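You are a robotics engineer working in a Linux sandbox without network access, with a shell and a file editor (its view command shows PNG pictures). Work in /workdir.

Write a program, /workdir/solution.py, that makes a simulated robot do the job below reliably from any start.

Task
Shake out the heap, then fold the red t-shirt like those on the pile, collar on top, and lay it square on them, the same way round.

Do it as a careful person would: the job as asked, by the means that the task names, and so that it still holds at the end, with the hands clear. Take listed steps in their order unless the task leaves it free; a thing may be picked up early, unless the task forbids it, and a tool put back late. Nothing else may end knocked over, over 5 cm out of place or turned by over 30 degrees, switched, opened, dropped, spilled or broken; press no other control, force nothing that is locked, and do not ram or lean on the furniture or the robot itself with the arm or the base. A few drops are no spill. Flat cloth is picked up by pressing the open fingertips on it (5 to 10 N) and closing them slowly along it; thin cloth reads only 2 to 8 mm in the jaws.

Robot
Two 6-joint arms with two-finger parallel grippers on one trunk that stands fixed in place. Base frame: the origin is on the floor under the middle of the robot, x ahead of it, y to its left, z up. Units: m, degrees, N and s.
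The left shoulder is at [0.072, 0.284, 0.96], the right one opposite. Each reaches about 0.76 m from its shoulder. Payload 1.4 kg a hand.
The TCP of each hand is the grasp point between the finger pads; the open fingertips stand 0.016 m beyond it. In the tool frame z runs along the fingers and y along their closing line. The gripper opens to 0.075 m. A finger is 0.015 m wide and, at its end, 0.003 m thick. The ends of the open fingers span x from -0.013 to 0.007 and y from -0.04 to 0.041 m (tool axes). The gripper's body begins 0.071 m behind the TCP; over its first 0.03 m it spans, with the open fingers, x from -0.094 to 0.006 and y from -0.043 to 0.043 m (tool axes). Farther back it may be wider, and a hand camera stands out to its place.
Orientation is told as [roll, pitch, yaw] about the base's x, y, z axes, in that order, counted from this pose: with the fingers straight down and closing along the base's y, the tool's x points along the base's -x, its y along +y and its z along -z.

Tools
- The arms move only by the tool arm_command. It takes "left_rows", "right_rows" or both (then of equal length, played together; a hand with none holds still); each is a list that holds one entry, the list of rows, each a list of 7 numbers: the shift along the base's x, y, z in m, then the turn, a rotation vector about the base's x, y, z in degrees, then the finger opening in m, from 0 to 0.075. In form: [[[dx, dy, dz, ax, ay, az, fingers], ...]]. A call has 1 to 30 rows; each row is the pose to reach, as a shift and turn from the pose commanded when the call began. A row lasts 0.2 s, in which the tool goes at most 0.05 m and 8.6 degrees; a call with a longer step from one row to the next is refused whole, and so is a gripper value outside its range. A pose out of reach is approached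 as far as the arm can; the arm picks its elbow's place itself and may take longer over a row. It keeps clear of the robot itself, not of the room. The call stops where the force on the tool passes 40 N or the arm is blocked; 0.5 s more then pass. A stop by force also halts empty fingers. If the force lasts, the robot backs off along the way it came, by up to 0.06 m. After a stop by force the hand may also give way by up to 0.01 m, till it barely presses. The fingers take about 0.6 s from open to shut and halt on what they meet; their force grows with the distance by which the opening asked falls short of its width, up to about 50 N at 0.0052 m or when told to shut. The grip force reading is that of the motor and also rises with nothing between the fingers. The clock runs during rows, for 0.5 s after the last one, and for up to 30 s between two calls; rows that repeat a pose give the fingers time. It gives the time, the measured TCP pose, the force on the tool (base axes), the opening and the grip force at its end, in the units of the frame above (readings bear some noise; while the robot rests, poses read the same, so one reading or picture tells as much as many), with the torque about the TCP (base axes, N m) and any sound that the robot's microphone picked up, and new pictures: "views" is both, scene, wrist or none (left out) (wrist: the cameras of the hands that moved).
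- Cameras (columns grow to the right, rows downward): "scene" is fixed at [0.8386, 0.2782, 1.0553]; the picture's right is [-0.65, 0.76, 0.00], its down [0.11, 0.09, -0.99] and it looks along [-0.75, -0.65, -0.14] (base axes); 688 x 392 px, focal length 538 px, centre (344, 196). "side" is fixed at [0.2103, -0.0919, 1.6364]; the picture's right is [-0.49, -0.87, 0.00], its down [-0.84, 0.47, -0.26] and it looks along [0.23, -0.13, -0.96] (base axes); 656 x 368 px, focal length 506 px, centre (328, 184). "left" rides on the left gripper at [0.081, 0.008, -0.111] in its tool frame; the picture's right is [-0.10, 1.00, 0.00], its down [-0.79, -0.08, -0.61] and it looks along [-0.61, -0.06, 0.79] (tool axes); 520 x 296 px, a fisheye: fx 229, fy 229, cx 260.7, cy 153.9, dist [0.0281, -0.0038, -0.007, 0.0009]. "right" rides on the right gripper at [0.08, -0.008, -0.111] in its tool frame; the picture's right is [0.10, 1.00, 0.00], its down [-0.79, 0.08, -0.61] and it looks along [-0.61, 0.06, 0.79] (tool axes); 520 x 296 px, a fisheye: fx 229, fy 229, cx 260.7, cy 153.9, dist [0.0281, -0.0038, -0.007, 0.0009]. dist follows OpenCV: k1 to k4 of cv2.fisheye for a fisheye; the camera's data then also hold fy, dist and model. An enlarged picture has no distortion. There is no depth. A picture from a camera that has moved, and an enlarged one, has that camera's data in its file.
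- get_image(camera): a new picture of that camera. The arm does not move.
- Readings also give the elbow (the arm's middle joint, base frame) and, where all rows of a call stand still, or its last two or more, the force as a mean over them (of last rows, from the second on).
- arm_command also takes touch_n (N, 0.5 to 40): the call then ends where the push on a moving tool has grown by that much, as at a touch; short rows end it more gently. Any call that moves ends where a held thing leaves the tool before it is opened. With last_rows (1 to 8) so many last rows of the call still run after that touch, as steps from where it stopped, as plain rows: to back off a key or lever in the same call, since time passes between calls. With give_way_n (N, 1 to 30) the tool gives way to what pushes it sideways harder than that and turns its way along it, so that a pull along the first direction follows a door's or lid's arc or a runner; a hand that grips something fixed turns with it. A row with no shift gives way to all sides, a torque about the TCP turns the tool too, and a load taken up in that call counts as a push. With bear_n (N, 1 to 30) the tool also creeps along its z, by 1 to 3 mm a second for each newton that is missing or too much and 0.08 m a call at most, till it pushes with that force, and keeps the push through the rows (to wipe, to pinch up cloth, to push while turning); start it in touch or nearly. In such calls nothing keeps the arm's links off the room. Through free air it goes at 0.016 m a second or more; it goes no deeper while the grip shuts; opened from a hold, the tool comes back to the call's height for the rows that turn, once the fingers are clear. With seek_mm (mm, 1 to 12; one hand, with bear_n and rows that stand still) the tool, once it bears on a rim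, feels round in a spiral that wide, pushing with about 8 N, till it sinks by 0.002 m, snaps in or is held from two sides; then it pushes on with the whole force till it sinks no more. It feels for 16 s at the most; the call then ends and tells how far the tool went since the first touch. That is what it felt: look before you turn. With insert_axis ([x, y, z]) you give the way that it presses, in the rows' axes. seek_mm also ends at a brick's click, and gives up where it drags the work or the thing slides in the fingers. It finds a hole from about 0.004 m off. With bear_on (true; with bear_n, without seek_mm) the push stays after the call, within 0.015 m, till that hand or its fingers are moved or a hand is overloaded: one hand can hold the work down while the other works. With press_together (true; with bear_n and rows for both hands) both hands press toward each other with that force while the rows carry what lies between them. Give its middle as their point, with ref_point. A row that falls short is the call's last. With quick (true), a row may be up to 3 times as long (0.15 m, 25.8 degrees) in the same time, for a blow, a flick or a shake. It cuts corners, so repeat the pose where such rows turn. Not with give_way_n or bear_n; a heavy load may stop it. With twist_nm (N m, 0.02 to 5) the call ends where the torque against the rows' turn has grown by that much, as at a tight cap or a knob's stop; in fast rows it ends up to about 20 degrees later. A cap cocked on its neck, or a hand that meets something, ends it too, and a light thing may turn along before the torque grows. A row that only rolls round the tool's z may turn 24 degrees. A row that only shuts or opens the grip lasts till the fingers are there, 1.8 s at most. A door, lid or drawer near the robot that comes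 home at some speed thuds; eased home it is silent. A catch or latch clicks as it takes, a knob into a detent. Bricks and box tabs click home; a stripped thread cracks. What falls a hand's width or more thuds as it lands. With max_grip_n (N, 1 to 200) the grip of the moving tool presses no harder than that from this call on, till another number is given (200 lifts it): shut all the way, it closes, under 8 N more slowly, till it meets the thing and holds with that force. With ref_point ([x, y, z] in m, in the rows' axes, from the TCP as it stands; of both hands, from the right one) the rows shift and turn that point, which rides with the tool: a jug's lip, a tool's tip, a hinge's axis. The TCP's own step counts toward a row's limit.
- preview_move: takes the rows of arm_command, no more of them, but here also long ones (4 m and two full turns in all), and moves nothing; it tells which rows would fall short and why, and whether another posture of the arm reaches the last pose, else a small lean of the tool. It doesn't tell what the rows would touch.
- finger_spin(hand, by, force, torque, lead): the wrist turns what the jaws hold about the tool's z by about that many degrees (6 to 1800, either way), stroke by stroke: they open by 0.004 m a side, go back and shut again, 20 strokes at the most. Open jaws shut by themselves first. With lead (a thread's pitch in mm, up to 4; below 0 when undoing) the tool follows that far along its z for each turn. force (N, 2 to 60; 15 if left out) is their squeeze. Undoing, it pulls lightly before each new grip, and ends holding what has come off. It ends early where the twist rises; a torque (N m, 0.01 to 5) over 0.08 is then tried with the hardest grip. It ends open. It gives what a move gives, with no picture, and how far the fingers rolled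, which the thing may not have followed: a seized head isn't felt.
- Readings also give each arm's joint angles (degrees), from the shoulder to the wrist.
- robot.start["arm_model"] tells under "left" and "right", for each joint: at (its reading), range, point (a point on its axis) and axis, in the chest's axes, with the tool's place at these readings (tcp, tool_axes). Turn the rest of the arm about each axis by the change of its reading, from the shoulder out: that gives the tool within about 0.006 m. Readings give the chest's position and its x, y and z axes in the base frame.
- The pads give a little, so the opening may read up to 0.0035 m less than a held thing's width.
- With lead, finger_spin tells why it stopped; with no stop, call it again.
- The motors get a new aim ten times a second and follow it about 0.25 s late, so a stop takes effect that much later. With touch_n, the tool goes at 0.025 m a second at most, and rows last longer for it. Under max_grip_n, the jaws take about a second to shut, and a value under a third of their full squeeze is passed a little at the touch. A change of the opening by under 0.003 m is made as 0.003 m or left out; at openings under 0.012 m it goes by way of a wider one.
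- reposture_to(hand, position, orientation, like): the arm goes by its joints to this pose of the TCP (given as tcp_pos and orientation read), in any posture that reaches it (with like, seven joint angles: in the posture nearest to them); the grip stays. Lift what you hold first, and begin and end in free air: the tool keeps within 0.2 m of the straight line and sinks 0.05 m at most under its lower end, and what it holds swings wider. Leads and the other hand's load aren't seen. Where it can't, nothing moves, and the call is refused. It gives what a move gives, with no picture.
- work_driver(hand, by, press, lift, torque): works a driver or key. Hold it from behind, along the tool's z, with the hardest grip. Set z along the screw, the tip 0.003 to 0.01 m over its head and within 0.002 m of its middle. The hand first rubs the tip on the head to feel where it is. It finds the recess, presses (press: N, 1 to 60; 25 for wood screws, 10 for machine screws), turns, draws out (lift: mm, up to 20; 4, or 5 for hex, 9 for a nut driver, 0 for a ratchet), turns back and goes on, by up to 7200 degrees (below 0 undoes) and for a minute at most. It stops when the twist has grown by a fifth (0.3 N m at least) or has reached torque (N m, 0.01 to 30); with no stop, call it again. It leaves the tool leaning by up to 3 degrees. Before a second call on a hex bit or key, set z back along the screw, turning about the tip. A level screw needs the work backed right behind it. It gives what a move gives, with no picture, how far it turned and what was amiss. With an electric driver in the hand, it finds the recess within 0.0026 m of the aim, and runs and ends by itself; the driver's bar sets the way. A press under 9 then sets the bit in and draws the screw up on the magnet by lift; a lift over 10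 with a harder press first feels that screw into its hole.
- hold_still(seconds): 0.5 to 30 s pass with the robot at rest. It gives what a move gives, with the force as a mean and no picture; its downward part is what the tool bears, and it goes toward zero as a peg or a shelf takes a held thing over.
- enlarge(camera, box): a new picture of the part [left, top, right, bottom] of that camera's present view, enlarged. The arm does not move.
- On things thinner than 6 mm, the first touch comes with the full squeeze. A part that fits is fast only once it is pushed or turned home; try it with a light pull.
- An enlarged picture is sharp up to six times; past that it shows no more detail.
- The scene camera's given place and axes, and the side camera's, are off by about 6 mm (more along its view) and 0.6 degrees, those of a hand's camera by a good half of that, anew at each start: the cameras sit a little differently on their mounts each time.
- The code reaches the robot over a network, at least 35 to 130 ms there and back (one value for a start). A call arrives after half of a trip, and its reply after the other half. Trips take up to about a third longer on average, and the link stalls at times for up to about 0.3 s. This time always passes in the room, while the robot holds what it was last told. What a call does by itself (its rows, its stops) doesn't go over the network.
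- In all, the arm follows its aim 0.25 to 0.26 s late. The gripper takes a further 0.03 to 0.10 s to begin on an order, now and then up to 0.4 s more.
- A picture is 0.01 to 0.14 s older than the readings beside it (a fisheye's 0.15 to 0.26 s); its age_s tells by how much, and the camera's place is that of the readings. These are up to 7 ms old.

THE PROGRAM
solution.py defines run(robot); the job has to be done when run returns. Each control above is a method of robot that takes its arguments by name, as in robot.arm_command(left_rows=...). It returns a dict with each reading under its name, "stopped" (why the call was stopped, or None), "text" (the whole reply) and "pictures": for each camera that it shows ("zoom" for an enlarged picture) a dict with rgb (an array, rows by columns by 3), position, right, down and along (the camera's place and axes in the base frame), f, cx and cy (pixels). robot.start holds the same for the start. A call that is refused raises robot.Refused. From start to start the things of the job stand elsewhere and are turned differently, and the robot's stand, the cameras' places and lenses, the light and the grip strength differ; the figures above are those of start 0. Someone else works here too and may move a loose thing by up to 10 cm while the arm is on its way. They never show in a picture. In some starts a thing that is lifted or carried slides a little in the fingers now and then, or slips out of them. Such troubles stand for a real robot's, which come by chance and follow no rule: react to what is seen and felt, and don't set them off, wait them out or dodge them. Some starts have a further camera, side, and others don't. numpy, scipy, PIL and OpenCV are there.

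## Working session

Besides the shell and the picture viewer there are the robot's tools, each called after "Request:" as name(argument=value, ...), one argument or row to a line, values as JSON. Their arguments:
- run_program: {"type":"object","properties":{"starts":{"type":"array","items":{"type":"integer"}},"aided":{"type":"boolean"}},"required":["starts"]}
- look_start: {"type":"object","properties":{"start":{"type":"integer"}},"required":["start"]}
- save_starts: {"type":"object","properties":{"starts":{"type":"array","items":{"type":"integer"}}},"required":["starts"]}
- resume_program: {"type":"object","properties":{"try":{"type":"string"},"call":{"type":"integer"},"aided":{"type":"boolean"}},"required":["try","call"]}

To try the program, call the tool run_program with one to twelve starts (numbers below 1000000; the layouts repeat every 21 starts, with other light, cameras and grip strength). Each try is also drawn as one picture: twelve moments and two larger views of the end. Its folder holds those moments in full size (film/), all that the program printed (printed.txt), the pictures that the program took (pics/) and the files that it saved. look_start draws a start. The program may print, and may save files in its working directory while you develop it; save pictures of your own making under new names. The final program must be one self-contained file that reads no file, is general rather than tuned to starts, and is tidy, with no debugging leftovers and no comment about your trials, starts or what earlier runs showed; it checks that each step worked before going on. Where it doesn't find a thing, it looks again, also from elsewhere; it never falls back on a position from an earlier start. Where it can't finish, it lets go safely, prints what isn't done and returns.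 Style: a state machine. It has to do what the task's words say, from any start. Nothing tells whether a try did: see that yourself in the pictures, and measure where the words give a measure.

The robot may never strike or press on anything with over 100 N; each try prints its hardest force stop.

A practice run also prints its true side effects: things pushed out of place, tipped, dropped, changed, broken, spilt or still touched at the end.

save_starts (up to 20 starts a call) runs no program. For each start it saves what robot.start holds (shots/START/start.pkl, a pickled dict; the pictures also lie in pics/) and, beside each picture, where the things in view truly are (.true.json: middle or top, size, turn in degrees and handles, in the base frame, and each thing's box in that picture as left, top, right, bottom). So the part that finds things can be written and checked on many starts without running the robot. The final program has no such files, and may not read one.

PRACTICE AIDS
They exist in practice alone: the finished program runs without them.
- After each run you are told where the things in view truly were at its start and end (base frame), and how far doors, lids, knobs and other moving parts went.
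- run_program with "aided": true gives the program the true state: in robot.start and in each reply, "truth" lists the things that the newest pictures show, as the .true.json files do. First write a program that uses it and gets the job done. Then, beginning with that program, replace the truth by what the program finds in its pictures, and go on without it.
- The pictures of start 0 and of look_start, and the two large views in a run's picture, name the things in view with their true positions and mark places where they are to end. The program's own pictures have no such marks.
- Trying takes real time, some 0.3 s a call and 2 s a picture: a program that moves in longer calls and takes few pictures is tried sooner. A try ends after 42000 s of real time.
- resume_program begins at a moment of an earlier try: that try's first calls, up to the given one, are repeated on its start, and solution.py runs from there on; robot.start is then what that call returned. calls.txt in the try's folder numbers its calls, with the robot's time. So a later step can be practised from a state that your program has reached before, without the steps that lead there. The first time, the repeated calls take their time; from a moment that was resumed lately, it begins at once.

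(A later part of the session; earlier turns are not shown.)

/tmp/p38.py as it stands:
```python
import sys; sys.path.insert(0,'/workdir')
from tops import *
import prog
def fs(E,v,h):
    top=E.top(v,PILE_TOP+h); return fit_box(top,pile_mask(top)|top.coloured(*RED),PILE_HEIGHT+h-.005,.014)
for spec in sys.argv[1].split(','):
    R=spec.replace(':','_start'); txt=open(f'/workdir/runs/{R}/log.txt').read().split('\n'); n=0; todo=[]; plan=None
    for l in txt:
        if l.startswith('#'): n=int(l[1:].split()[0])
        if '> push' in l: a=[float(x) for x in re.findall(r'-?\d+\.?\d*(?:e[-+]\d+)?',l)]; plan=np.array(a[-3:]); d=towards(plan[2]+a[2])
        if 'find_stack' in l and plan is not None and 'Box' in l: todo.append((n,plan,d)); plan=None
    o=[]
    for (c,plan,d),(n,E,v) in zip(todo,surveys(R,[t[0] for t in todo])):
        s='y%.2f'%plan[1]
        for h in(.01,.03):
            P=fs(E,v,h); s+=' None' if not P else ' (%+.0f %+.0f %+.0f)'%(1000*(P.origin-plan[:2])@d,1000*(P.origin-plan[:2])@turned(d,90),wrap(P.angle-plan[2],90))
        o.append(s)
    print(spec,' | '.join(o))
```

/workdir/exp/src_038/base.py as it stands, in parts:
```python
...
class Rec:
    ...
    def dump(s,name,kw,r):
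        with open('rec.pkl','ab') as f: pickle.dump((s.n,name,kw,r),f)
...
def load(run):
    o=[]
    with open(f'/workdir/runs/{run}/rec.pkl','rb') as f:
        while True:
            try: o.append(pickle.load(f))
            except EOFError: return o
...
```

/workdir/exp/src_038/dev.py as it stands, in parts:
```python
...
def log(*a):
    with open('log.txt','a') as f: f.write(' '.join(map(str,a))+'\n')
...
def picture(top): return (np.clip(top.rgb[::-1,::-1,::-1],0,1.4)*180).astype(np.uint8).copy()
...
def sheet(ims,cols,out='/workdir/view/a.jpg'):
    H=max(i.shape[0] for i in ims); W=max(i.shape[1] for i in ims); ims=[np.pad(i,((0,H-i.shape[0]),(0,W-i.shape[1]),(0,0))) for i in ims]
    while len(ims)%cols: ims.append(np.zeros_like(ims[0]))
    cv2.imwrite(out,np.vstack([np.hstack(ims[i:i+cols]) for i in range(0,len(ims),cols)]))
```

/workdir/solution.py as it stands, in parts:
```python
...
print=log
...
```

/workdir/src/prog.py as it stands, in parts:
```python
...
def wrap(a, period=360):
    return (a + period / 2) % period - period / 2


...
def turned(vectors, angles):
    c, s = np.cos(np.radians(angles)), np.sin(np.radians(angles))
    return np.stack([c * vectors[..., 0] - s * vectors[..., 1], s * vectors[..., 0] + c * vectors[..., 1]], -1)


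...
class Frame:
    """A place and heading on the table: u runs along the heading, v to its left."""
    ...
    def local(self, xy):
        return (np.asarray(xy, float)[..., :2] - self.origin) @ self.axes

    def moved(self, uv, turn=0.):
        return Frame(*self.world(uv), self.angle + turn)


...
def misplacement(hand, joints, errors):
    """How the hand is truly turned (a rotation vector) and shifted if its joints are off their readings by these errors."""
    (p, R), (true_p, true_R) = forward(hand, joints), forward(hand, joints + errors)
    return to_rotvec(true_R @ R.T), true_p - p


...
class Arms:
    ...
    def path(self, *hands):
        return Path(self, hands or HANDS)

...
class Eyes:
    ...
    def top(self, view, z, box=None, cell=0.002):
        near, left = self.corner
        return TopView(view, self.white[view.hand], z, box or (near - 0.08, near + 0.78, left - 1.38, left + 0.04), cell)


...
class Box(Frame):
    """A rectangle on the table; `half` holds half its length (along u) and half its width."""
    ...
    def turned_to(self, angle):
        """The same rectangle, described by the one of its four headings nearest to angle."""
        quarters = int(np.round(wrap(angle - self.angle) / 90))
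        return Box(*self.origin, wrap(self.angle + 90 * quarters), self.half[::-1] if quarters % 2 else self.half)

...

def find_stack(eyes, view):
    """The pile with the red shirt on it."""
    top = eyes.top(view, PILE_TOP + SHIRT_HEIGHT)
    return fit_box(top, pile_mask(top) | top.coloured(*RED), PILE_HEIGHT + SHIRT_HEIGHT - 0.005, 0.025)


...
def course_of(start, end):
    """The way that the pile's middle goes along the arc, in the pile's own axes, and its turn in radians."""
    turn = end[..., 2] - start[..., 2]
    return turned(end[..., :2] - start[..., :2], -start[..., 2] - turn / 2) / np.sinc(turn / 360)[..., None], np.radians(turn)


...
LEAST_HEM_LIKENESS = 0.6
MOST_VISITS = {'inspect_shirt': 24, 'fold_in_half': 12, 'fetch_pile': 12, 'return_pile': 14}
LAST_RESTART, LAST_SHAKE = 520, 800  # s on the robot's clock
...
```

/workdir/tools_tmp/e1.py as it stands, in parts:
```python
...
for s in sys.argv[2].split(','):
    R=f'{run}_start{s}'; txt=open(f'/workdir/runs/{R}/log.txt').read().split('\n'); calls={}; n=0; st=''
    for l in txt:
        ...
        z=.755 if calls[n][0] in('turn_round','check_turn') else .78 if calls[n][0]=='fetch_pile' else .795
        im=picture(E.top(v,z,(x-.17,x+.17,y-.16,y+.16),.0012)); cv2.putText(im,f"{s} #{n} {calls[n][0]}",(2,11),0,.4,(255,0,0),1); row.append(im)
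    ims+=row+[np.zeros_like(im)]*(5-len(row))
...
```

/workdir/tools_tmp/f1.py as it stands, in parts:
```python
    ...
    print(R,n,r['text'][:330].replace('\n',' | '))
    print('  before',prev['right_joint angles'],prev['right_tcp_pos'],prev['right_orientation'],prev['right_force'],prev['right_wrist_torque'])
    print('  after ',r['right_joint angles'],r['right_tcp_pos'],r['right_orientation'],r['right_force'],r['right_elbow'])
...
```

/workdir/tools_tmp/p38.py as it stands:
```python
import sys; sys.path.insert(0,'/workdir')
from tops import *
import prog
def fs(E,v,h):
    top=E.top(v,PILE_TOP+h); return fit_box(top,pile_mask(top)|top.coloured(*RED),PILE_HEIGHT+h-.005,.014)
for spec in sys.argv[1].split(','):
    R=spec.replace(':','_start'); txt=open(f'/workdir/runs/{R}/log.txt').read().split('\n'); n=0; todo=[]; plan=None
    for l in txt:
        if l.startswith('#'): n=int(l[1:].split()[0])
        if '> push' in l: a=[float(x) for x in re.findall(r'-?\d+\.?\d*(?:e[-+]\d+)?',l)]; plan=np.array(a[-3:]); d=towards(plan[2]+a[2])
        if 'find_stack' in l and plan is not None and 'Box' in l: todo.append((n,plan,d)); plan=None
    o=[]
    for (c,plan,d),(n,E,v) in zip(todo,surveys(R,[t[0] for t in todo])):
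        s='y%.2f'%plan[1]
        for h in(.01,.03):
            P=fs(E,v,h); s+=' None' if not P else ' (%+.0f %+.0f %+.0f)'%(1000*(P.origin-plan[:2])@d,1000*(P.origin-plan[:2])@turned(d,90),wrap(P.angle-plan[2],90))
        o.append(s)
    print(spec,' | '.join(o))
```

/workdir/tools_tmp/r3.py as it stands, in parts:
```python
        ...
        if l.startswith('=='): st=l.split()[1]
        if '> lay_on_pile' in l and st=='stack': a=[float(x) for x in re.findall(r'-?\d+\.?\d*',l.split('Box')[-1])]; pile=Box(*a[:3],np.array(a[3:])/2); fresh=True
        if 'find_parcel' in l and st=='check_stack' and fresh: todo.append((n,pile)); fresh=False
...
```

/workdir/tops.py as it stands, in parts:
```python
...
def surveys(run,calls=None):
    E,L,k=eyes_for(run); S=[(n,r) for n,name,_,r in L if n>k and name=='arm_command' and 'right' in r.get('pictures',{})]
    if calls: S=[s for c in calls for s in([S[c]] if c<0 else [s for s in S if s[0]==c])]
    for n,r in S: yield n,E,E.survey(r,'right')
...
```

View /workdir/runs/038_start241/film.png

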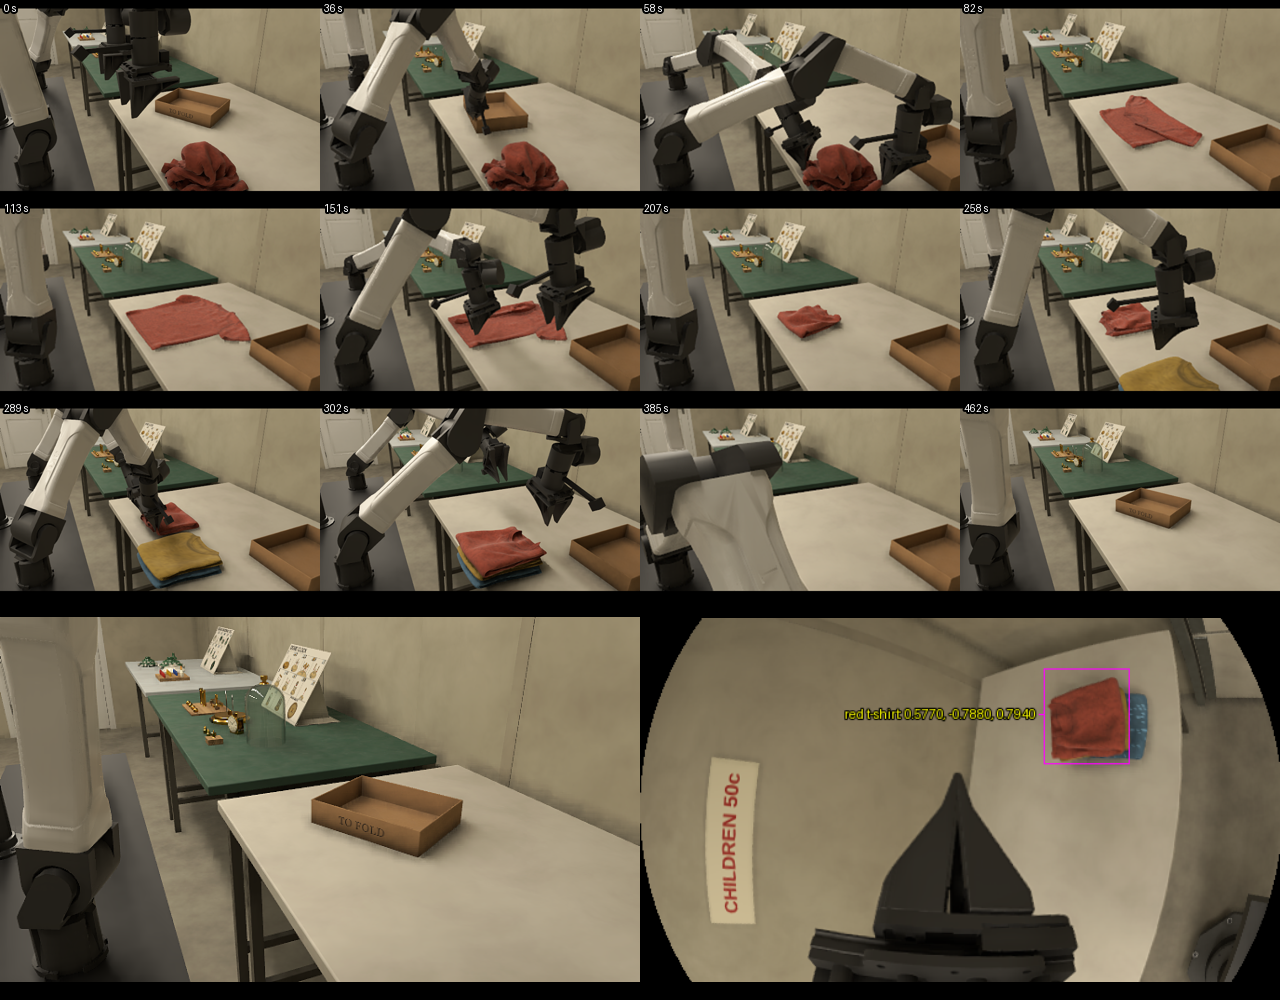

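```bash
cd /workdir && cat /tmp/g5.py; python3 /tmp/g5.py 038 224,225,232,233,234,239,240,241,243,245,246,254; python3 /tmp/p38.py 038:224,038:225,038:232,038:233,038:234,038:239,038:240,038:241,038:243,038:245,038:246,038:254
```

```text
import sys,numpy as np
sys.path.insert(0,'/workdir')
from tops import *
for s in sys.argv[2].split(','):
    R=f'{sys.argv[1]}_start{s}'; L=open(f'/workdir/runs/{R}/log.txt').read().split('\n'); rec=load(R); calls=[]
    for i,l in enumerate(L):
        if l.startswith('  > push'):
            c=[]
            for m in L[i+1:]:
                if not m.startswith('#'): break
                c.append(int(m[1:].split()[0]))
            calls.append(c)
    # commanded pose
    aim={}; cur=read_pose(rec[0][3],'right')
    for n,name,kw,r in rec:
        if name=='arm_command' and 'right_rows' in kw:
            w=np.array(kw['right_rows'][0][-1]); cur=(cur[0]+w[:3],from_rotvec(w[3:6])@cur[1])
            if r['stopped'] or 'out of reach' in r['text']: cur=read_pose(r,'right')
        aim[n]=cur
    print(s)
    for c in calls:
        o=[]
        for k in c[:-1]:
            p,Rr=read_pose(rec[k][3],'right'); a,Ra=aim[k]
            o.append('#%d cmd %.0f meas %.0f Fz %.0f'%(k,1000*((a+.016*Ra[:,2])[2]-.74),1000*((p+.016*Rr[:,2])[2]-.74),rec[k][3]['right_force'][2]))
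        p,Rr=aim[c[-2]]; print('  r%.2f lean %.0f roll%s '%(np.linalg.norm((p-BASE['right'])[:2]),np.degrees(np.arccos(-Rr[2,2])),'180' if Rr[2,0]>0 else '0'),' | '.join(o))
224
  r0.38 lean 24 roll180  #88 cmd -3 meas 6 Fz 3 | #89 cmd 15 meas 9 Fz -3
  r0.43 lean 38 roll0  #92 cmd -5 meas 5 Fz 4 | #93 cmd 11 meas 7 Fz -1
  r0.49 lean 38 roll0  #96 cmd -9 meas 6 Fz 4 | #97 cmd 7 meas 9 Fz 1
225
  r0.39 lean 24 roll180  #78 cmd -2 meas 4 Fz 0 | #79 cmd 12 meas 7 Fz -2
  r0.40 lean 38 roll0  #82 cmd -2 meas 5 Fz 5 | #83 cmd 13 meas 9 Fz -1
  r0.52 lean 38 roll0  #86 cmd -10 meas 7 Fz 9 | #87 cmd 6 meas 10 Fz 2
232
  r0.43 lean 24 roll180  #80 cmd -3 meas 5 Fz 2 | #81 cmd 12 meas 5 Fz -2
  r0.37 lean 38 roll0  #84 cmd -2 meas 6 Fz 5 | #85 cmd 14 meas 11 Fz 0
  r0.45 lean 38 roll0  #88 cmd -6 meas 8 Fz 10 | #89 cmd 11 meas 15 Fz 2
233
  r0.38 lean 24 roll180  #81 cmd -2 meas 3 Fz 3 | #82 cmd 11 meas 5 Fz -2
  r0.44 lean 38 roll0  #85 cmd -3 meas 8 Fz 7 | #86 cmd 14 meas 11 Fz 1
  r0.45 lean 38 roll0  #89 cmd -3 meas 15 Fz 13 | #90 cmd 17 meas 19 Fz 2
234
  r0.38 lean 24 roll180  #84 cmd -4 meas 7 Fz 3 | #85 cmd 15 meas 10 Fz -3
  r0.41 lean 38 roll0  #88 cmd -0 meas 4 Fz 1 | #89 cmd -6 meas 3 Fz 4 | #90 cmd 10 meas 7 Fz -2
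  r0.49 lean 38 roll0  #93 cmd -14 meas 0 Fz 8 | #94 cmd -0 meas 2 Fz 3
239
  r0.40 lean 24 roll180  #80 cmd -5 meas 8 Fz 4 | #81 cmd 15 meas 11 Fz -2
  r0.38 lean 38 roll0  #84 cmd -0 meas 5 Fz 1 | #85 cmd -6 meas 3 Fz 3 | #86 cmd 11 meas 8 Fz -1
  r0.41 lean 38 roll0  #89 cmd -2 meas 3 Fz 2 | #90 cmd -8 meas 3 Fz 5 | #91 cmd 9 meas 7 Fz -2
  r0.48 lean 38 roll0  #94 cmd -8 meas 3 Fz 4 | #95 cmd -13 meas 3 Fz 6 | #96 cmd 5 meas 4 Fz 0
240
  r0.40 lean 24 roll180  #86 cmd -2 meas 6 Fz 2 | #87 cmd 14 meas 7 Fz -0
  r0.38 lean 38 roll0  #90 cmd -2 meas 6 Fz 6 | #91 cmd 14 meas 8 Fz -1
  r0.41 lean 38 roll0  #94 cmd -4 meas 7 Fz 16 | #95 cmd 12 meas 14 Fz 3
241
  r0.41 lean 24 roll180  #88 cmd -4 meas 5 Fz 4 | #89 cmd 13 meas 7 Fz -2
  r0.36 lean 24 roll180  #92 cmd -4 meas 3 Fz 4 | #93 cmd 11 meas 6 Fz -2
  r0.44 lean 38 roll0  #96 cmd 3 meas 8 Fz 2 | #97 cmd -8 meas 4 Fz 5 | #98 cmd 8 meas 4 Fz -2
  r0.46 lean 38 roll0  #101 cmd -10 meas -5 Fz 2 | #102 cmd 2 meas 6 Fz 2
  r0.50 lean 38 roll0  #105 cmd -14 meas 1 Fz 8 | #106 cmd 1 meas 4 Fz 1
  r0.52 lean 38 roll0  #109 cmd -14 meas -7 Fz 1 | #110 cmd -2 meas 0 Fz 1
  r0.56 lean 38 roll0  #113 cmd -14 meas -6 Fz 1 | #114 cmd -2 meas -4 Fz 4
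  r0.58 lean 38 roll0  #117 cmd -14 meas 8 Fz 6 | #118 cmd 6 meas 13 Fz 2
243
  r0.38 lean 24 roll180  #77 cmd -2 meas 4 Fz 3 | #78 cmd 12 meas 6 Fz -1
  r0.38 lean 38 roll0  #81 cmd 6 meas 10 Fz 2 | #82 cmd -0 meas 4 Fz 2 | #83 cmd 12 meas 8 Fz -0
  r0.43 lean 38 roll0  #86 cmd -1 meas 12 Fz 8 | #87 cmd 18 meas 22 Fz 2
245
  r0.37 lean 24 roll180  #80 cmd -3 meas 7 Fz 4 | #81 cmd 15 meas 11 Fz -1
  r0.37 lean 38 roll0  #84 cmd 11 meas 16 Fz 2 | #85 cmd -3 meas 5 Fz 5 | #86 cmd 14 meas 8 Fz -2
  r0.48 lean 38 roll0  #89 cmd -8 meas 5 Fz 6 | #90 cmd 7 meas 10 Fz 1
246
  r0.38 lean 38 roll0  #77 cmd 19 meas 24 Fz 2 | #78 cmd -2 meas 4 Fz 3 | #79 cmd 12 meas 8 Fz -1
  r0.42 lean 38 roll0  #82 cmd -4 meas 6 Fz 7 | #83 cmd 11 meas 17 Fz 2
  r0.52 lean 38 roll0  #86 cmd -11 meas 7 Fz 10 | #87 cmd 5 meas 9 Fz 2
254
  r0.40 lean 24 roll180  #82 cmd -1 meas 4 Fz 2 | #83 cmd 12 meas 7 Fz -2
  r0.40 lean 38 roll0  #86 cmd 13 meas 18 Fz 2 | #87 cmd -1 meas 7 Fz 4 | #88 cmd 15 meas 11 Fz -2
  r0.44 lean 38 roll0  #91 cmd -2 meas 15 Fz 12 | #92 cmd 18 meas 20 Fz 1
  r0.54 lean 38 roll0  #95 cmd -7 meas 15 Fz 10 | #96 cmd 13 meas 17 Fz 2
038:224 y-0.49 (-15 -5 +0) (-17 -8 +0) | y-0.63 (-11 +18 +5) (-14 +14 +5) | y-0.73 (+2 +11 +4) (-1 +5 +2)
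038:225 y-0.48 (+3 +4 +6) (+2 -6 +6) | y-0.66 (+13 +24 +6) (+9 +19 +6) | y-0.74 (+16 +23 +5) (+8 +19 +5)
038:232 y-0.48 (+0 +61 -1) (-0 +58 -1) | y-0.66 (+2 +7 -1) (-2 +3 -1) | y-0.74 (+4 +12 +0) (+5 +9 -1)
038:233 y-0.52 (+3 -14 +7) (+1 -18 +7) | y-0.74 (-23 +16 +8) (-25 +10 +8) | y-0.83 (+18 +26 +8) (+9 +29 +8)
038:234 y-0.50 (-9 -31 -0) (-11 -35 -0) | y-0.67 (-3 +22 +4) (-8 +18 +4) | y-0.80 (-1 +24 +3) (-8 +20 +2)
038:239 y-0.49 (-16 +29 +2) (-16 +26 +2) | y-0.58 (-16 +8 +1) (-17 +4 +2) | y-0.65 (-16 +10 +4) (-18 +6 +4) | y-0.65 (+1 +5 -0) (-2 -1 +1)
038:240 y-0.50 (-13 -16 -3) (-15 -19 -3) | y-0.67 (-15 -14 -5) (-16 -19 -4) | y-0.71 (-5 -7 -2) (-12 -6 -2)
038:241 y-0.47 (-10 -38 -3) (-10 -41 -3) | y-0.73 (-5 -43 -11) (-8 -47 -11) | y-0.76 (-2 -5 +2) (-5 -6 +1) | y-0.78 (+1 +37 +19) (-12 +38 +18) | y-0.79 (-4 -48 -11) (-10 -51 -11) | y-0.81 (-43 +4 +8) (-49 +9 +9) | y-0.80 None (-31 +11 +9) | y-0.80 (+17 +2 +8) (+10 +6 +9)
038:243 y-0.45 (+12 -15 -2) (+11 -17 -2) | y-0.65 (+13 +15 +3) (+10 +11 +3) | y-0.70 (+30 +11 +0) (+25 +8 +0)
038:245 y-0.43 (-14 -52 +1) (-15 -54 +1) | y-0.64 (-13 +9 +3) (-15 +4 +3) | y-0.73 (-3 +12 +3) (-6 +7 +3)
038:246 y-0.52 (+9 +31 +12) (+6 +27 +12) | y-0.65 (+7 +33 +10) (+3 +29 +11) | y-0.75 (+16 +41 +12) (+11 +36 +12)
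038:254 y-0.51 (-4 +3 +1) (-4 +0 +1) | y-0.74 (-17 +1 -1) (-17 -3 -1) | y-0.79 (+9 +15 +6) (+2 +17 +6) | y-0.83 (+16 +18 +7) (+8 +20 +7)
```

```bash
cd /workdir && cat > /tmp/q38.py <<'EOF'
"""q38.py RUN N,N cols: the stack at every look of return_pile"""
import sys,cv2,numpy as np
sys.path.insert(0,'/workdir')
from tops import *
run=sys.argv[1]; rows=[]; W=int(sys.argv[3])
for s in sys.argv[2].split(','):
    R=f'{run}_start{s}'; txt=open(f'/workdir/runs/{R}/log.txt').read().split('\n'); n=0; st=''; calls=[]; ims=[]
    for l in txt:
        if l.startswith('#'): n=int(l[1:].split()[0])
        if l.startswith('=='): st=l.split()[1]
        if 'find_stack' in l and st=='return_pile' and 'Box' in l: calls.append(n)
    for n,E,v in surveys(R,calls[:W]):
        P=find_stack(E,v); x,y=P.origin
        t=E.top(v,.782,(x-.17,x+.15,y-.15,y+.16),.0017); im=picture(t)
        cv2.putText(im,f"{s} #{n}",(2,11),0,.4,(255,0,0),1); ims.append(im)
    rows+=ims+[np.zeros_like(ims[0])]*(W-len(ims))
sheet(rows,W)
EOF
python3 /tmp/q38.py 038 241,233,240,243,254,246 8
```

```text
(no output)
```

View /workdir/view/a.jpg

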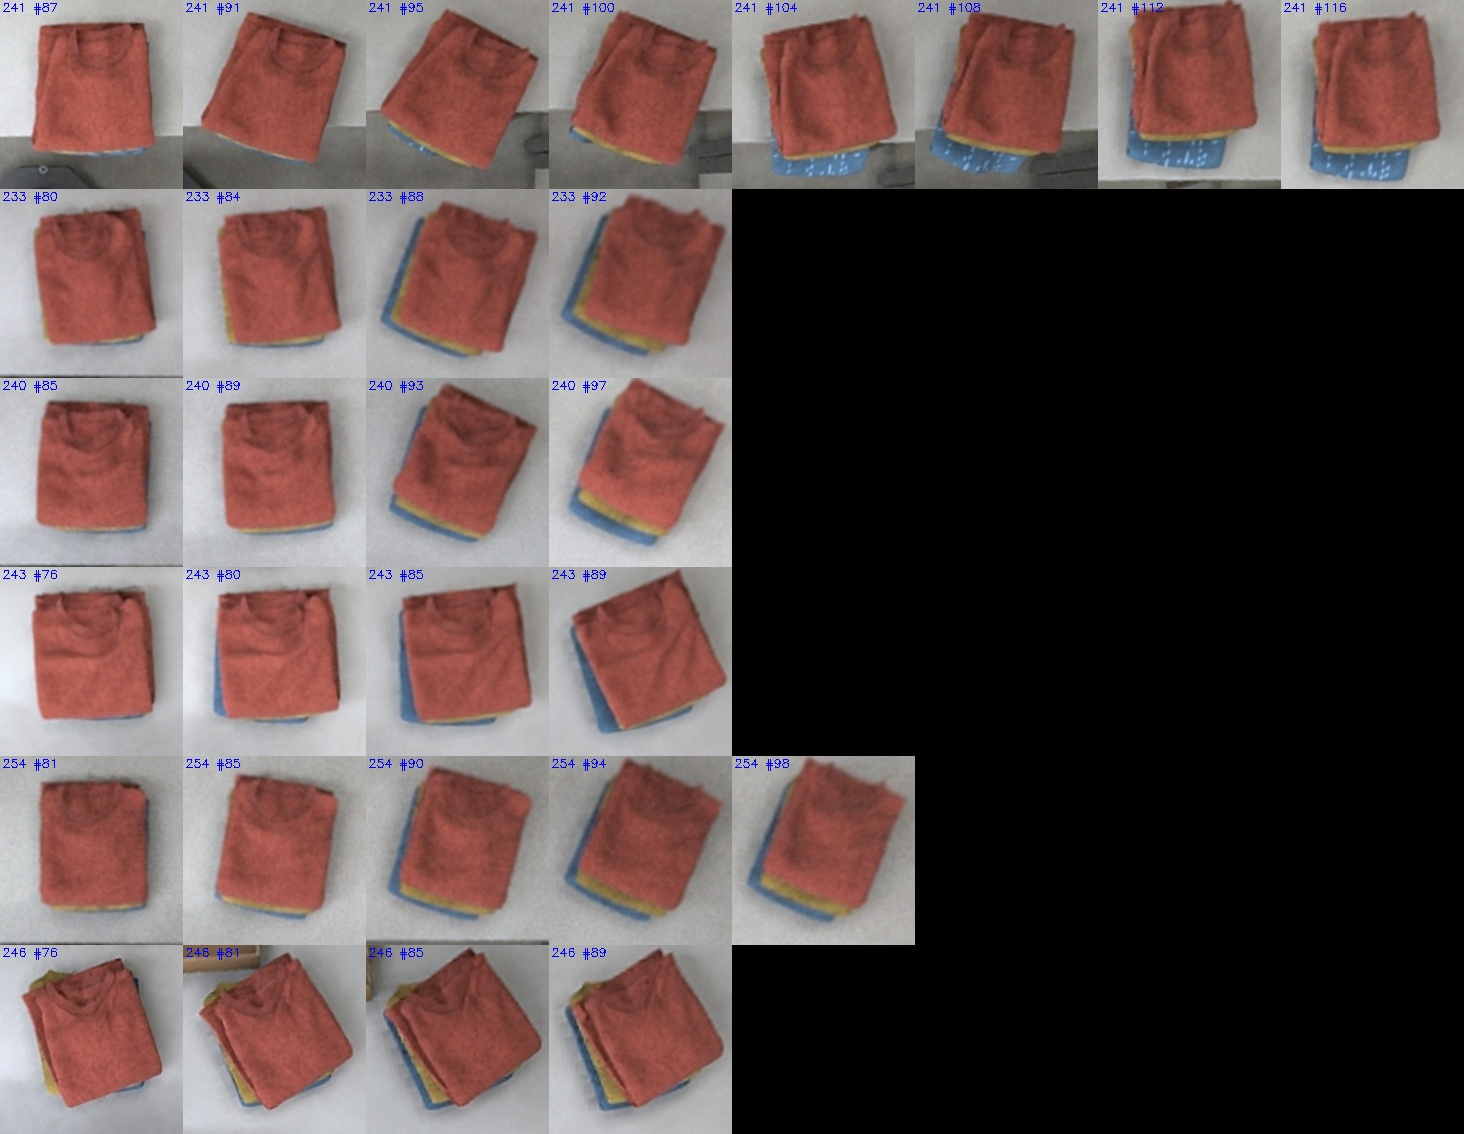

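```bash
cd /workdir && cat > /tmp/p39.py <<'EOF'
"""p39.py RUN:N,... : pile relative to the hand before and after each push"""
import sys; sys.path.insert(0,'/workdir')
from tops import *
num=lambda l:[float(x) for x in re.findall(r'-?\d+\.?\d*(?:e[-+]\d+)?',l)]
out=[]
for spec in sys.argv[1].split(','):
    R=spec.replace(':','_start'); txt=open(f'/workdir/runs/{R}/log.txt').read().split('\n'); n=0; looks=[]; pushes=[]; pile=None; L=load(R)
    for l in txt:
        if l.startswith('#'): n=int(l[1:].split()[0])
        if '> lay_on_pile' in l: a=num(l.split('Box')[-1]); pile=Box(*a[:3],np.array(a[3:5])/2)
        if '> push' in l: pushes.append((num(l),len(looks)-1,n))
        if 'find_stack' in l and 'Box' in l: looks.append(n)
    if not pushes: continue
    S=[]; E=None
    for n,E,v in surveys(R,looks): S.append(find_stack(E,v))
    s0=S[0].turned_to(pile.angle); T=(s0.local(pile.origin),pile.angle-s0.angle)
    for k,(a,i,n) in enumerate(pushes):
        hold,start,end=np.array(a[:4]),np.array(a[4:7]),np.array(a[7:10])
        if i+1>=len(S) or not S[i] or not S[i+1]: continue
        P0,P1=S[i].turned_to(start[2]).moved(*T),S[i+1].turned_to(end[2]).moved(*T)
        c0,c1=Frame(*start).moved(hold[:2],hold[2]),Frame(*end).moved(hold[:2],hold[2])
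        course,turn=course_of(start,end); ahead,aside=turned(course,-hold[2]); depth=-turned(hold[:2],-hold[2])[0]; offset=turned(hold[:2],-hold[2])[1]
        q=L[n+2][3]; j=np.delete(q['right_joint angles'],2); yawerr=misplacement('right',j,E.joint_errors['right'])[0][2]
        r0,r1=c0.local(P0.origin),c1.local(P1.origin); a0,a1=wrap(P0.angle+hold[2]-c0.angle),wrap(P1.angle+hold[2]-c1.angle)
        out.append(dict(spec=spec,k=k,face=hold[2],roll=hold[3],ahead=ahead,aside=aside,turn=turn,depth=depth,offset=offset,r0=r0,r1=r1,a0=a0,a1=a1,yawerr=yawerr,end=end))
        print(spec,k,'face %4.0f roll %3.0f ahead %.2f aside %+.3f turn %+3.0f offs %+.3f | before gap %+3.0f side %+3.0f ang %+3.0f | after gap %+3.0f side %+3.0f ang %+3.0f | yawerr %+.1f'%(hold[2],hold[3],ahead,aside,np.degrees(turn),offset,1000*(r0[0]-depth),1000*(r0[1]+offset),a0,1000*(r1[0]-depth),1000*(r1[1]+offset),a1,yawerr))
pickle.dump(out,open(sys.argv[2],'wb'))
EOF
python3 /tmp/p39.py 038:224,038:225,038:232,038:233,038:234,038:239,038:240,038:241,038:243,038:245,038:246,038:254,037:191,037:198,037:211,037:222,037:201,037:204 /tmp/pushes38.pkl
```

```text
038:224 0 face  -90 roll 180 ahead 0.28 aside +0.050 turn  +2 offs -0.017 | before gap  +8 side  +4 ang  +0 | after gap  -8 side  -2 ang  +1 | yawerr +0.5
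038:224 1 face  -90 roll   0 ahead 0.16 aside -0.012 turn -13 offs +0.020 | before gap  +8 side  +5 ang  +0 | after gap  -5 side +21 ang  +4 | yawerr +0.7
038:224 2 face  -90 roll   0 ahead 0.11 aside -0.005 turn  -9 offs +0.017 | before gap  +8 side  +4 ang  +0 | after gap  +8 side +13 ang  +4 | yawerr +0.8
038:225 0 face  -90 roll 180 ahead 0.25 aside -0.001 turn  -1 offs +0.001 | before gap -10 side  -7 ang  -5 | after gap  -7 side  -6 ang  +0 | yawerr +0.8
038:225 1 face  -90 roll   0 ahead 0.18 aside -0.012 turn  -2 offs +0.008 | before gap -10 side  -7 ang  -5 | after gap  +1 side +13 ang  -0 | yawerr +0.7
038:225 2 face  -90 roll   0 ahead 0.08 aside -0.017 turn  +1 offs +0.016 | before gap -10 side  -7 ang  -5 | after gap  +5 side +13 ang  -1 | yawerr +0.7
038:232 0 face  -90 roll 180 ahead 0.24 aside -0.090 turn  -1 offs +0.030 | before gap  -4 side  -8 ang  -3 | after gap  -4 side +51 ang  -4 | yawerr -4.0
038:232 1 face  -90 roll   0 ahead 0.19 aside -0.026 turn  +8 offs +0.004 | before gap  -4 side  -8 ang  -3 | after gap  -4 side  -3 ang  -3 | yawerr -3.4
038:232 2 face  -90 roll   0 ahead 0.08 aside -0.017 turn  +7 offs +0.003 | before gap  -4 side  -8 ang  -3 | after gap  +4 side  +2 ang  -3 | yawerr -3.1
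038:233 0 face  -90 roll 180 ahead 0.30 aside +0.039 turn  -7 offs -0.008 | before gap  -7 side  -4 ang  -4 | after gap  -4 side -21 ang  +3 | yawerr +3.4
038:233 1 face  -90 roll   0 ahead 0.23 aside -0.016 turn -33 offs +0.029 | before gap  -6 side  -5 ang  -4 | after gap -29 side  +8 ang  +4 | yawerr +2.9
038:233 2 face   -0 roll   0 ahead 0.15 aside -0.050 turn -10 offs +0.029 | before gap  -4 side  +6 ang  -4 | after gap  +8 side +33 ang  +5 | yawerr +2.9
038:234 0 face  -90 roll 180 ahead 0.29 aside +0.053 turn  +1 offs -0.015 | before gap  +2 side  -2 ang  -1 | after gap  -9 side -35 ang  -2 | yawerr +1.4
038:234 1 face  -90 roll   0 ahead 0.18 aside -0.024 turn +19 offs -0.006 | before gap  +2 side  -2 ang  -1 | after gap  -4 side +18 ang  +2 | yawerr +1.4
038:234 2 face  -90 roll   0 ahead 0.14 aside -0.034 turn  -1 offs +0.020 | before gap  +1 side  -3 ang  -1 | after gap  -3 side +19 ang  +1 | yawerr +1.8
038:239 0 face  -90 roll 180 ahead 0.27 aside -0.037 turn  -1 offs +0.012 | before gap  +2 side  +1 ang  +0 | after gap -14 side +28 ang  +2 | yawerr +2.3
038:239 1 face  -90 roll   0 ahead 0.11 aside -0.007 turn -11 offs +0.022 | before gap  +2 side  +1 ang  +0 | after gap -14 side  +7 ang  +2 | yawerr +2.2
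038:239 2 face  -90 roll   0 ahead 0.08 aside +0.003 turn -11 offs +0.020 | before gap  +2 side  +1 ang  +0 | after gap -14 side  +9 ang  +4 | yawerr +2.2
038:239 3 face  -90 roll   0 ahead 0.02 aside -0.003 turn  -4 offs +0.044 | before gap  +2 side  +1 ang  +0 | after gap  +2 side  +3 ang  +0 | yawerr +2.2
038:240 0 face  -90 roll 180 ahead 0.28 aside +0.028 turn  +8 offs -0.013 | before gap  +2 side  -4 ang  +4 | after gap -12 side -21 ang  +1 | yawerr +1.1
038:240 1 face  -90 roll   0 ahead 0.18 aside +0.063 turn -23 offs -0.010 | before gap  +2 side  -4 ang  +4 | after gap -14 side -21 ang  -1 | yawerr +1.2
038:240 2 face    0 roll   0 ahead 0.16 aside +0.007 turn  +0 offs -0.005 | before gap  -4 side  -2 ang  +4 | after gap -13 side  -9 ang  +2 | yawerr +1.6
038:241 0 face  -90 roll 180 ahead 0.24 aside +0.044 turn -16 offs -0.004 | before gap  -1 side  -5 ang  +2 | after gap -12 side -45 ang  -1 | yawerr -0.0
038:241 1 face  -90 roll 180 ahead 0.27 aside +0.098 turn  -0 offs -0.030 | before gap  -2 side  -5 ang  +2 | after gap -10 side -50 ang  -9 | yawerr -0.1
038:241 2 face  -90 roll   0 ahead 0.04 aside +0.017 turn  +7 offs -0.046 | before gap  -1 side  -5 ang  +2 | after gap  -5 side  -9 ang  +3 | yawerr -0.2
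038:241 3 face   -0 roll   0 ahead 0.06 aside -0.012 turn +13 offs -0.014 | before gap  -5 side  +1 ang  +2 | after gap  -8 side +38 ang +21 | yawerr -0.6
038:241 4 face  -90 roll   0 ahead 0.05 aside +0.006 turn -11 offs +0.023 | before gap  -1 side  -5 ang  +2 | after gap  -5 side -37 ang  -8 | yawerr -0.7
038:241 5 face    0 roll   0 ahead 0.13 aside +0.003 turn  +3 offs -0.006 | before gap  -5 side  +1 ang  +2 | after gap -51 side  +7 ang +11 | yawerr -0.6
038:241 6 face   -0 roll   0 ahead 0.05 aside -0.008 turn  -7 offs +0.026 | before gap  -5 side  +1 ang  +2 | after gap -33 side  +9 ang +10 | yawerr -0.5
038:241 7 face   -0 roll   0 ahead 0.03 aside -0.003 turn  -7 offs +0.026 | before gap  -5 side  +1 ang  +2 | after gap  +8 side  +5 ang +10 | yawerr -0.5
038:243 0 face  -90 roll 180 ahead 0.22 aside +0.016 turn  +2 offs -0.008 | before gap  -0 side  -1 ang  +0 | after gap +11 side -17 ang  -2 | yawerr +1.6
038:243 1 face  -90 roll   0 ahead 0.18 aside -0.008 turn  +1 offs +0.003 | before gap  -1 side  -1 ang  +0 | after gap +12 side +12 ang  +3 | yawerr +1.1
038:243 2 face  -90 roll   0 ahead 0.04 aside -0.014 turn +16 offs -0.034 | before gap  -0 side  -1 ang  +0 | after gap +27 side  +8 ang  +1 | yawerr +0.4
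038:245 0 face  -90 roll 180 ahead 0.21 aside +0.068 turn  -6 offs -0.024 | before gap  +8 side  +9 ang  -2 | after gap  -7 side -44 ang  -2 | yawerr +1.0
038:245 1 face  -90 roll   0 ahead 0.22 aside +0.025 turn  -2 offs -0.008 | before gap  +7 side  +9 ang  -2 | after gap  -7 side +16 ang  +1 | yawerr +0.8
038:245 2 face  -90 roll   0 ahead 0.10 aside +0.001 turn -14 offs +0.022 | before gap  +8 side  +9 ang  -2 | after gap  +2 side +19 ang  +0 | yawerr +1.5
038:246 0 face  -90 roll   0 ahead 0.29 aside -0.051 turn  +1 offs +0.014 | before gap  -9 side  +7 ang -11 | after gap  -3 side +35 ang  +0 | yawerr +1.2
038:246 1 face  -90 roll   0 ahead 0.13 aside -0.041 turn  -7 offs +0.035 | before gap -10 side  +8 ang -11 | after gap  -5 side +37 ang  -1 | yawerr +1.0
038:246 2 face  -90 roll   0 ahead 0.10 aside -0.044 turn -17 offs +0.043 | before gap -10 side  +8 ang -11 | after gap  +3 side +44 ang  +1 | yawerr +1.0
038:254 0 face  -90 roll 180 ahead 0.28 aside +0.026 turn -11 offs -0.002 | before gap  -0 side  -7 ang  +2 | after gap  -4 side  -5 ang  +3 | yawerr +3.2
038:254 1 face  -90 roll   0 ahead 0.24 aside +0.032 turn  -6 offs -0.007 | before gap  +0 side  -6 ang  +2 | after gap -17 side  -8 ang  -0 | yawerr +2.8
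038:254 2 face   -0 roll   0 ahead 0.11 aside -0.018 turn -13 offs +0.028 | before gap  -7 side  +0 ang  +2 | after gap  -1 side +15 ang  +8 | yawerr +2.9
038:254 3 face   -0 roll   0 ahead 0.07 aside -0.024 turn  -5 offs +0.028 | before gap  -7 side  +1 ang  +2 | after gap  +5 side +18 ang  +9 | yawerr +2.9
037:191 0 face  -90 roll 180 ahead 0.19 aside -0.015 turn -18 offs +0.022 | before gap  -9 side  +1 ang  -6 | after gap  +4 side +22 ang  +4 | yawerr +3.4
037:191 1 face  -90 roll   0 ahead 0.20 aside +0.020 turn -15 offs +0.003 | before gap -10 side  +0 ang  -6 | after gap  +2 side +15 ang  +0 | yawerr +2.9
037:191 2 face  -90 roll   0 ahead 0.13 aside +0.029 turn  -3 offs -0.016 | before gap -11 side  +0 ang  -6 | after gap  +5 side  +8 ang  -0 | yawerr +3.0
037:191 3 face    0 roll   0 ahead 0.09 aside +0.006 turn -25 offs +0.028 | before gap  -1 side +12 ang  -6 | after gap  +7 side +19 ang  +3 | yawerr +3.0
037:198 0 face  -90 roll 180 ahead 0.26 aside +0.040 turn -10 offs -0.007 | before gap  +4 side -11 ang  +5 | after gap  -3 side -39 ang  +1 | yawerr +1.4
037:198 1 face  -90 roll   0 ahead 0.19 aside +0.084 turn -10 offs -0.030 | before gap  +4 side -12 ang  +5 | after gap  -8 side -45 ang  +2 | yawerr +1.2
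037:198 2 face  -90 roll   0 ahead 0.02 aside +0.010 turn  +4 offs -0.046 | before gap  +3 side -14 ang  +5 | after gap +10 side -23 ang  +1 | yawerr +1.4
037:198 3 face    0 roll   0 ahead 0.18 aside +0.050 turn  +0 offs -0.029 | before gap -13 side  -2 ang  +5 | after gap  -2 side -34 ang  +0 | yawerr +1.8
037:211 0 face  -90 roll 180 ahead 0.14 aside +0.032 turn  -1 offs -0.017 | before gap  -3 side -11 ang  -0 | after gap  +4 side -50 ang  -4 | yawerr -4.2
037:211 1 face  -90 roll   0 ahead 0.27 aside -0.024 turn  +7 offs +0.003 | before gap  -3 side -10 ang  -0 | after gap +13 side -13 ang  -4 | yawerr -3.7
037:211 2 face  -90 roll   0 ahead 0.09 aside -0.002 turn +15 offs -0.026 | before gap  -5 side -12 ang  -1 | after gap +23 side  -7 ang  -3 | yawerr -3.2
037:222 0 face  -90 roll 180 ahead 0.29 aside -0.032 turn  -0 offs +0.010 | before gap  -3 side -10 ang  -2 | after gap  +6 side  +2 ang -10 | yawerr +1.3
037:222 1 face  -90 roll   0 ahead 0.11 aside +0.007 turn  +7 offs -0.017 | before gap  -4 side -10 ang  -2 | after gap +12 side -13 ang  -6 | yawerr +0.6
037:222 2 face  -90 roll   0 ahead 0.04 aside -0.008 turn +22 offs -0.046 | before gap  -5 side -11 ang  -1 | after gap +35 side -18 ang -10 | yawerr +0.2
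037:201 0 face  -90 roll 180 ahead 0.22 aside -0.051 turn  +1 offs +0.019 | before gap  -8 side  -8 ang  -9 | after gap  +8 side +15 ang  -2 | yawerr +1.4
037:201 1 face  -90 roll   0 ahead 0.20 aside -0.080 turn  +1 offs +0.033 | before gap  -9 side  -8 ang  -9 | after gap  +1 side +27 ang -13 | yawerr +0.3
037:204 0 face  -90 roll 180 ahead 0.20 aside -0.009 turn  +7 offs -0.002 | before gap  -8 side  -7 ang  -3 | after gap  +1 side  -3 ang  +1 | yawerr +0.2
037:204 1 face  -90 roll   0 ahead 0.21 aside -0.067 turn  -1 offs +0.027 | before gap -10 side  -7 ang  -3 | after gap  +8 side +25 ang  +1 | yawerr +0.2
037:204 2 face  -90 roll   0 ahead 0.08 aside -0.023 turn  -5 offs +0.034 | before gap -11 side  -9 ang  -4 | after gap +16 side  +9 ang  -1 | yawerr +0.3
```

```bash
cd /workdir && cat > /tmp/p40.py <<'EOF'
import sys,pickle; sys.path.insert(0,'/workdir')
from tops import *
D=[d for d in pickle.load(open('/tmp/pushes38.pkl','rb')) if not (d['spec']=='038:241' and d['k']>0)]
g=lambda f:np.array([f(d) for d in D])
y=g(lambda d:d['aside']+d['r1'][1]-d['r0'][1])
F={'aside':g(lambda d:d['aside']),'turn':g(lambda d:d['turn']),'yaw*ahead':g(lambda d:np.radians(d['yawerr'])*d['ahead']),'a0':g(lambda d:np.radians(d['yawerr']-d['a0'])),'ahead':g(lambda d:d['ahead']),'r180':g(lambda d:d['ahead']*(d['roll']>0))}
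def fit(y,names):
    X=np.column_stack([F[k] for k in names]); b=np.linalg.lstsq(X,y,rcond=None)[0]; r=y-X@b; print(dict(zip(names,b.round(3))),'rms %.4f max %.3f'%(r.std(),abs(r).max())); return r
for names in(['aside'],['aside','turn'],['aside','turn','yaw*ahead'],['aside','turn','yaw*ahead','a0'],['aside','turn','yaw*ahead','a0','ahead','r180']): fit(y,names)
F['one']=np.ones(len(D)); F['yaw']=g(lambda d:d['yawerr']); F['offset']=g(lambda d:d['offset']); F['slip']=g(lambda d:d['aside'])
print('angle'); 
for names in(['yaw'],['yaw','one','turn','slip']): fit(g(lambda d:d['a1']),names)
print('gap'); F['gap0']=g(lambda d:d['r0'][0]-d['depth']); F['r']=g(lambda d:d['roll']>0)*1.; F['depth']=g(lambda d:d['depth']-.086)
for names in(['one'],['one','turn','r'],['one','turn','r','gap0','ahead']): fit(g(lambda d:d['r1'][0]-d['depth']),names)
EOF
python3 /tmp/p40.py; ls shots | head -30; python3 - <<'EOF'
import json,glob,os
for d in sorted(glob.glob('/workdir/shots/*'),key=lambda s:int(os.path.basename(s)))[:21]:
    T={}
    for f in glob.glob(d+'/**/*.true.json',recursive=True):
        j=json.load(open(f)); j=j if isinstance(j,list) else j.get('things',[])
        for t in j: T[t['name']]=t
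    print(os.path.basename(d),[(k[:13],t.get('centre'),t.get('yaw')) for k,t in T.items() if 'folded' in k])
EOF
```

```text
{'aside': np.float64(0.473)} rms 0.0102 max 0.025
{'aside': np.float64(0.457), 'turn': np.float64(-0.022)} rms 0.0096 max 0.023
{'aside': np.float64(0.439), 'turn': np.float64(-0.014), 'yaw*ahead': np.float64(0.528)} rms 0.0093 max 0.021
{'aside': np.float64(0.475), 'turn': np.float64(-0.011), 'yaw*ahead': np.float64(0.338), 'a0': np.float64(0.027)} rms 0.0092 max 0.021
{'aside': np.float64(0.485), 'turn': np.float64(-0.009), 'yaw*ahead': np.float64(0.421), 'a0': np.float64(0.022), 'ahead': np.float64(0.015), 'r180': np.float64(-0.03)} rms 0.0088 max 0.025
angle
{'yaw': np.float64(0.869)} rms 3.2599 max 12.776
{'yaw': np.float64(0.804), 'one': np.float64(-1.004), 'turn': np.float64(-5.719), 'slip': np.float64(1.674)} rms 3.1023 max 11.486
gap
{'one': np.float64(0.0)} rms 0.0111 max 0.035
{'one': np.float64(0.004), 'turn': np.float64(0.032), 'r': np.float64(-0.005)} rms 0.0093 max 0.020
{'one': np.float64(0.013), 'turn': np.float64(0.028), 'r': np.float64(0.004), 'gap0': np.float64(-0.362), 'ahead': np.float64(-0.076)} rms 0.0079 max 0.016
0
1
10
11
12
13
14
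15
16
17
18
19
2
20
21
22
3
4
5
6
7
8
9
0 []
1 []
2 []
3 []
4 []
5 []
6 []
7 []
8 [('folded yellow', [0.401, -0.653, 0.771], -110.0), ('folded blue t', [0.396, -0.657, 0.75], -112.0)]
9 []
10 []
11 []
12 [('folded yellow', [0.437, -0.66, 0.771], -68.0), ('folded blue t', [0.439, -0.668, 0.75], -70.0)]
13 []
14 [('folded yellow', [0.455, -0.719, 0.771], -105.0), ('folded blue t', [0.451, -0.728, 0.75], -108.0)]
15 [('folded yellow', [0.534, -0.721, 0.771], -72.0), ('folded blue t', [0.536, -0.726, 0.75], -74.0)]
16 []
17 []
18 []
19 []
20 []
```

```bash
cd /workdir && cat >> /tmp/p40.py <<'EOF'
ah=F['ahead']; o=np.argsort(F['aside']/ah)
print(' '.join('%.2f>%.2f'%(F['aside'][i]/ah[i],(y[i]-np.radians(D[i]['yawerr'])*ah[i]*.5)/ah[i]) for i in o if ah[i]>.1))
for mu in(.08,.12,.16,.2):
    F['clip']=np.clip(F['aside'],-mu*ah,mu*ah); fit(y,['clip','turn','yaw*ahead'])
EOF
python3 /tmp/p40.py | tail -5; for s in 224 225 232 233 234 239 240 241 243 245 246 254; do echo $s $((s%21)) $(grep -m1 "find_pile" runs/038_start$s/log.txt | cut -c22-) "->" $(grep "find_stack" runs/038_start$s/log.txt | tail -1| cut -c22-); done; for s in 168 172 175 179 181 184 186; do echo $s $((s%21)) $(grep -m1 "find_pile" runs/036_start$s/log.txt | cut -c22-); done; cat layouts.py | head -30
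```

```text
-0.40>-0.23 -0.37>-0.09 -0.33>-0.18 -0.32>-0.17 -0.32>-0.10 -0.24>-0.10 -0.23>-0.14 -0.18>-0.09 -0.16>-0.05 -0.14>-0.06 -0.14>-0.04 -0.13>-0.08 -0.11>-0.08 -0.09>-0.06 -0.08>0.00 -0.08>0.02 -0.07>0.04 -0.07>-0.03 -0.07>-0.04 -0.05>0.03 -0.04>-0.03 -0.04>0.02 -0.00>-0.01 0.05>-0.01 0.07>0.03 0.08>-0.01 0.09>0.07 0.10>0.15 0.10>0.03 0.11>0.14 0.13>0.04 0.14>0.10 0.16>0.03 0.18>0.15 0.18>0.02 0.19>0.06 0.22>-0.02 0.22>0.25 0.27>0.09 0.33>0.07 0.36>0.25 0.44>0.26
{'clip': np.float64(1.017), 'turn': np.float64(-0.019), 'yaw*ahead': np.float64(0.432)} rms 0.0116 max 0.031
{'clip': np.float64(0.753), 'turn': np.float64(-0.015), 'yaw*ahead': np.float64(0.457)} rms 0.0110 max 0.029
{'clip': np.float64(0.627), 'turn': np.float64(-0.013), 'yaw*ahead': np.float64(0.517)} rms 0.0107 max 0.027
{'clip': np.float64(0.565), 'turn': np.float64(-0.013), 'yaw*ahead': np.float64(0.548)} rms 0.0102 max 0.025
224 14 Box([ 0.446 -0.73 75.311] [0.173 0.204]) -> Box([ 0.454 -0.729 79.072] [0.165 0.192])
225 15 Box([ 0.533 -0.74 19.842] [0.204 0.166]) -> Box([ 0.558 -0.745 23.087] [0.198 0.174])
232 1 Box([ 0.459 -0.744 21.634] [0.204 0.164]) -> Box([ 0.472 -0.748 20.324] [0.218 0.161])
233 2 Box([ 0.551 -0.841 59.631] [0.175 0.211]) -> Box([ 0.579 -0.817 68.753] [0.194 0.218])
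234 3 Box([ 0.555 -0.801 27.613] [0.204 0.159]) -> Box([ 0.575 -0.79 30.758] [0.198 0.159])
239 8 Box([ 0.396 -0.647 71.46 ] [0.173 0.203]) -> Box([ 0.404 -0.648 71.632] [0.163 0.193])
240 9 Box([ 0.616 -0.709 66.474] [0.173 0.208]) -> Box([ 0.602 -0.711 63.608] [0.172 0.22 ])
241 10 Box([ 0.549 -0.808 84.039] [0.168 0.209]) -> Box([ 0.566 -0.795 4.631] [0.25 0.176])
243 12 Box([ 0.437 -0.696 23.229] [0.208 0.171]) -> Box([ 0.461 -0.719 22.44 ] [0.203 0.2 ])
245 14 Box([ 0.449 -0.729 75.488] [0.172 0.201]) -> Box([ 0.459 -0.723 79.124] [0.161 0.188])
246 15 Box([ 0.536 -0.741 19.436] [0.202 0.166]) -> Box([ 0.595 -0.748 30.724] [0.197 0.184])
254 2 Box([ 0.55 -0.834 58.965] [0.172 0.197]) -> Box([ 0.58 -0.817 66.734] [0.173 0.214])
168 0 Box([ 0.464 -0.663 2.992] [0.204 0.172])
172 4 Box([ 0.549 -0.798 21.076] [0.203 0.162])
175 7 Box([ 0.456 -0.762 79.08 ] [0.17 0.203])
179 11 Box([ 0.671 -0.716 5.437] [0.209 0.167])
181 13 Box([ 0.572 -0.639 21.586] [0.198 0.167])
184 16 Box([ 0.589 -0.815 31.066] [0.205 0.16 ])
186 18
import sys,json,glob; sys.path.insert(0,'/workdir/src')
from dev import *
from prog import *
def layout(n):
    T={}
    for f in glob.glob(f'/workdir/shots/{n}/**/*.true.json',recursive=True):
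        d=json.load(open(f)); d=d if isinstance(d,list) else d.get('things',d.get('truth',[]))
        for t in d: T[t['name']]=t
    for run in sorted(glob.glob(f'/workdir/runs/008_start{n}')):
        for _,_,_,r in load(run.split('/')[-1]):
            for t in r.get('truth',[]): T.setdefault(t['name'],t)
    for run in glob.glob(f'/workdir/runs/006_start{n}/log.pkl'):
        try:
            for x in pickle.load(open(run,'rb')):
                for r in (x if isinstance(x,(list,tuple)) else [x]):
                    if isinstance(r,dict):
                        for t in r.get('truth',[]): T.setdefault(t['name'],t)
        except Exception as e: pass
    return T
if __name__=='__main__':
  for n in range(21):
    T=layout(n); o=f'{n:2d}'
    h=T.get('red t-shirt'); t=T.get('cardboard flat'); p=T.get('folded yellow t-shirt')
    o+=f" heap {h['centre'][:2]}" if h else ' heap ?'
    o+=f" tray {t['centre'][:2]} {t['yaw']:.0f}" if t else ' tray ?'
    if p:
        c=np.array(p['centre'][:2]); a=wrap(p['yaw']+90); F=Frame(*c,a); b=BASE['right'][:2]; r=lambda uv:np.linalg.norm(F.world(uv)-b)
        o+=f" pile {c} ax {a:.0f} az {heading(c-b):.0f} r near {r([-.115,0]):.2f} mid {r([0,0]):.2f} far {r([.115,0]):.2f}"
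    print(o)
```

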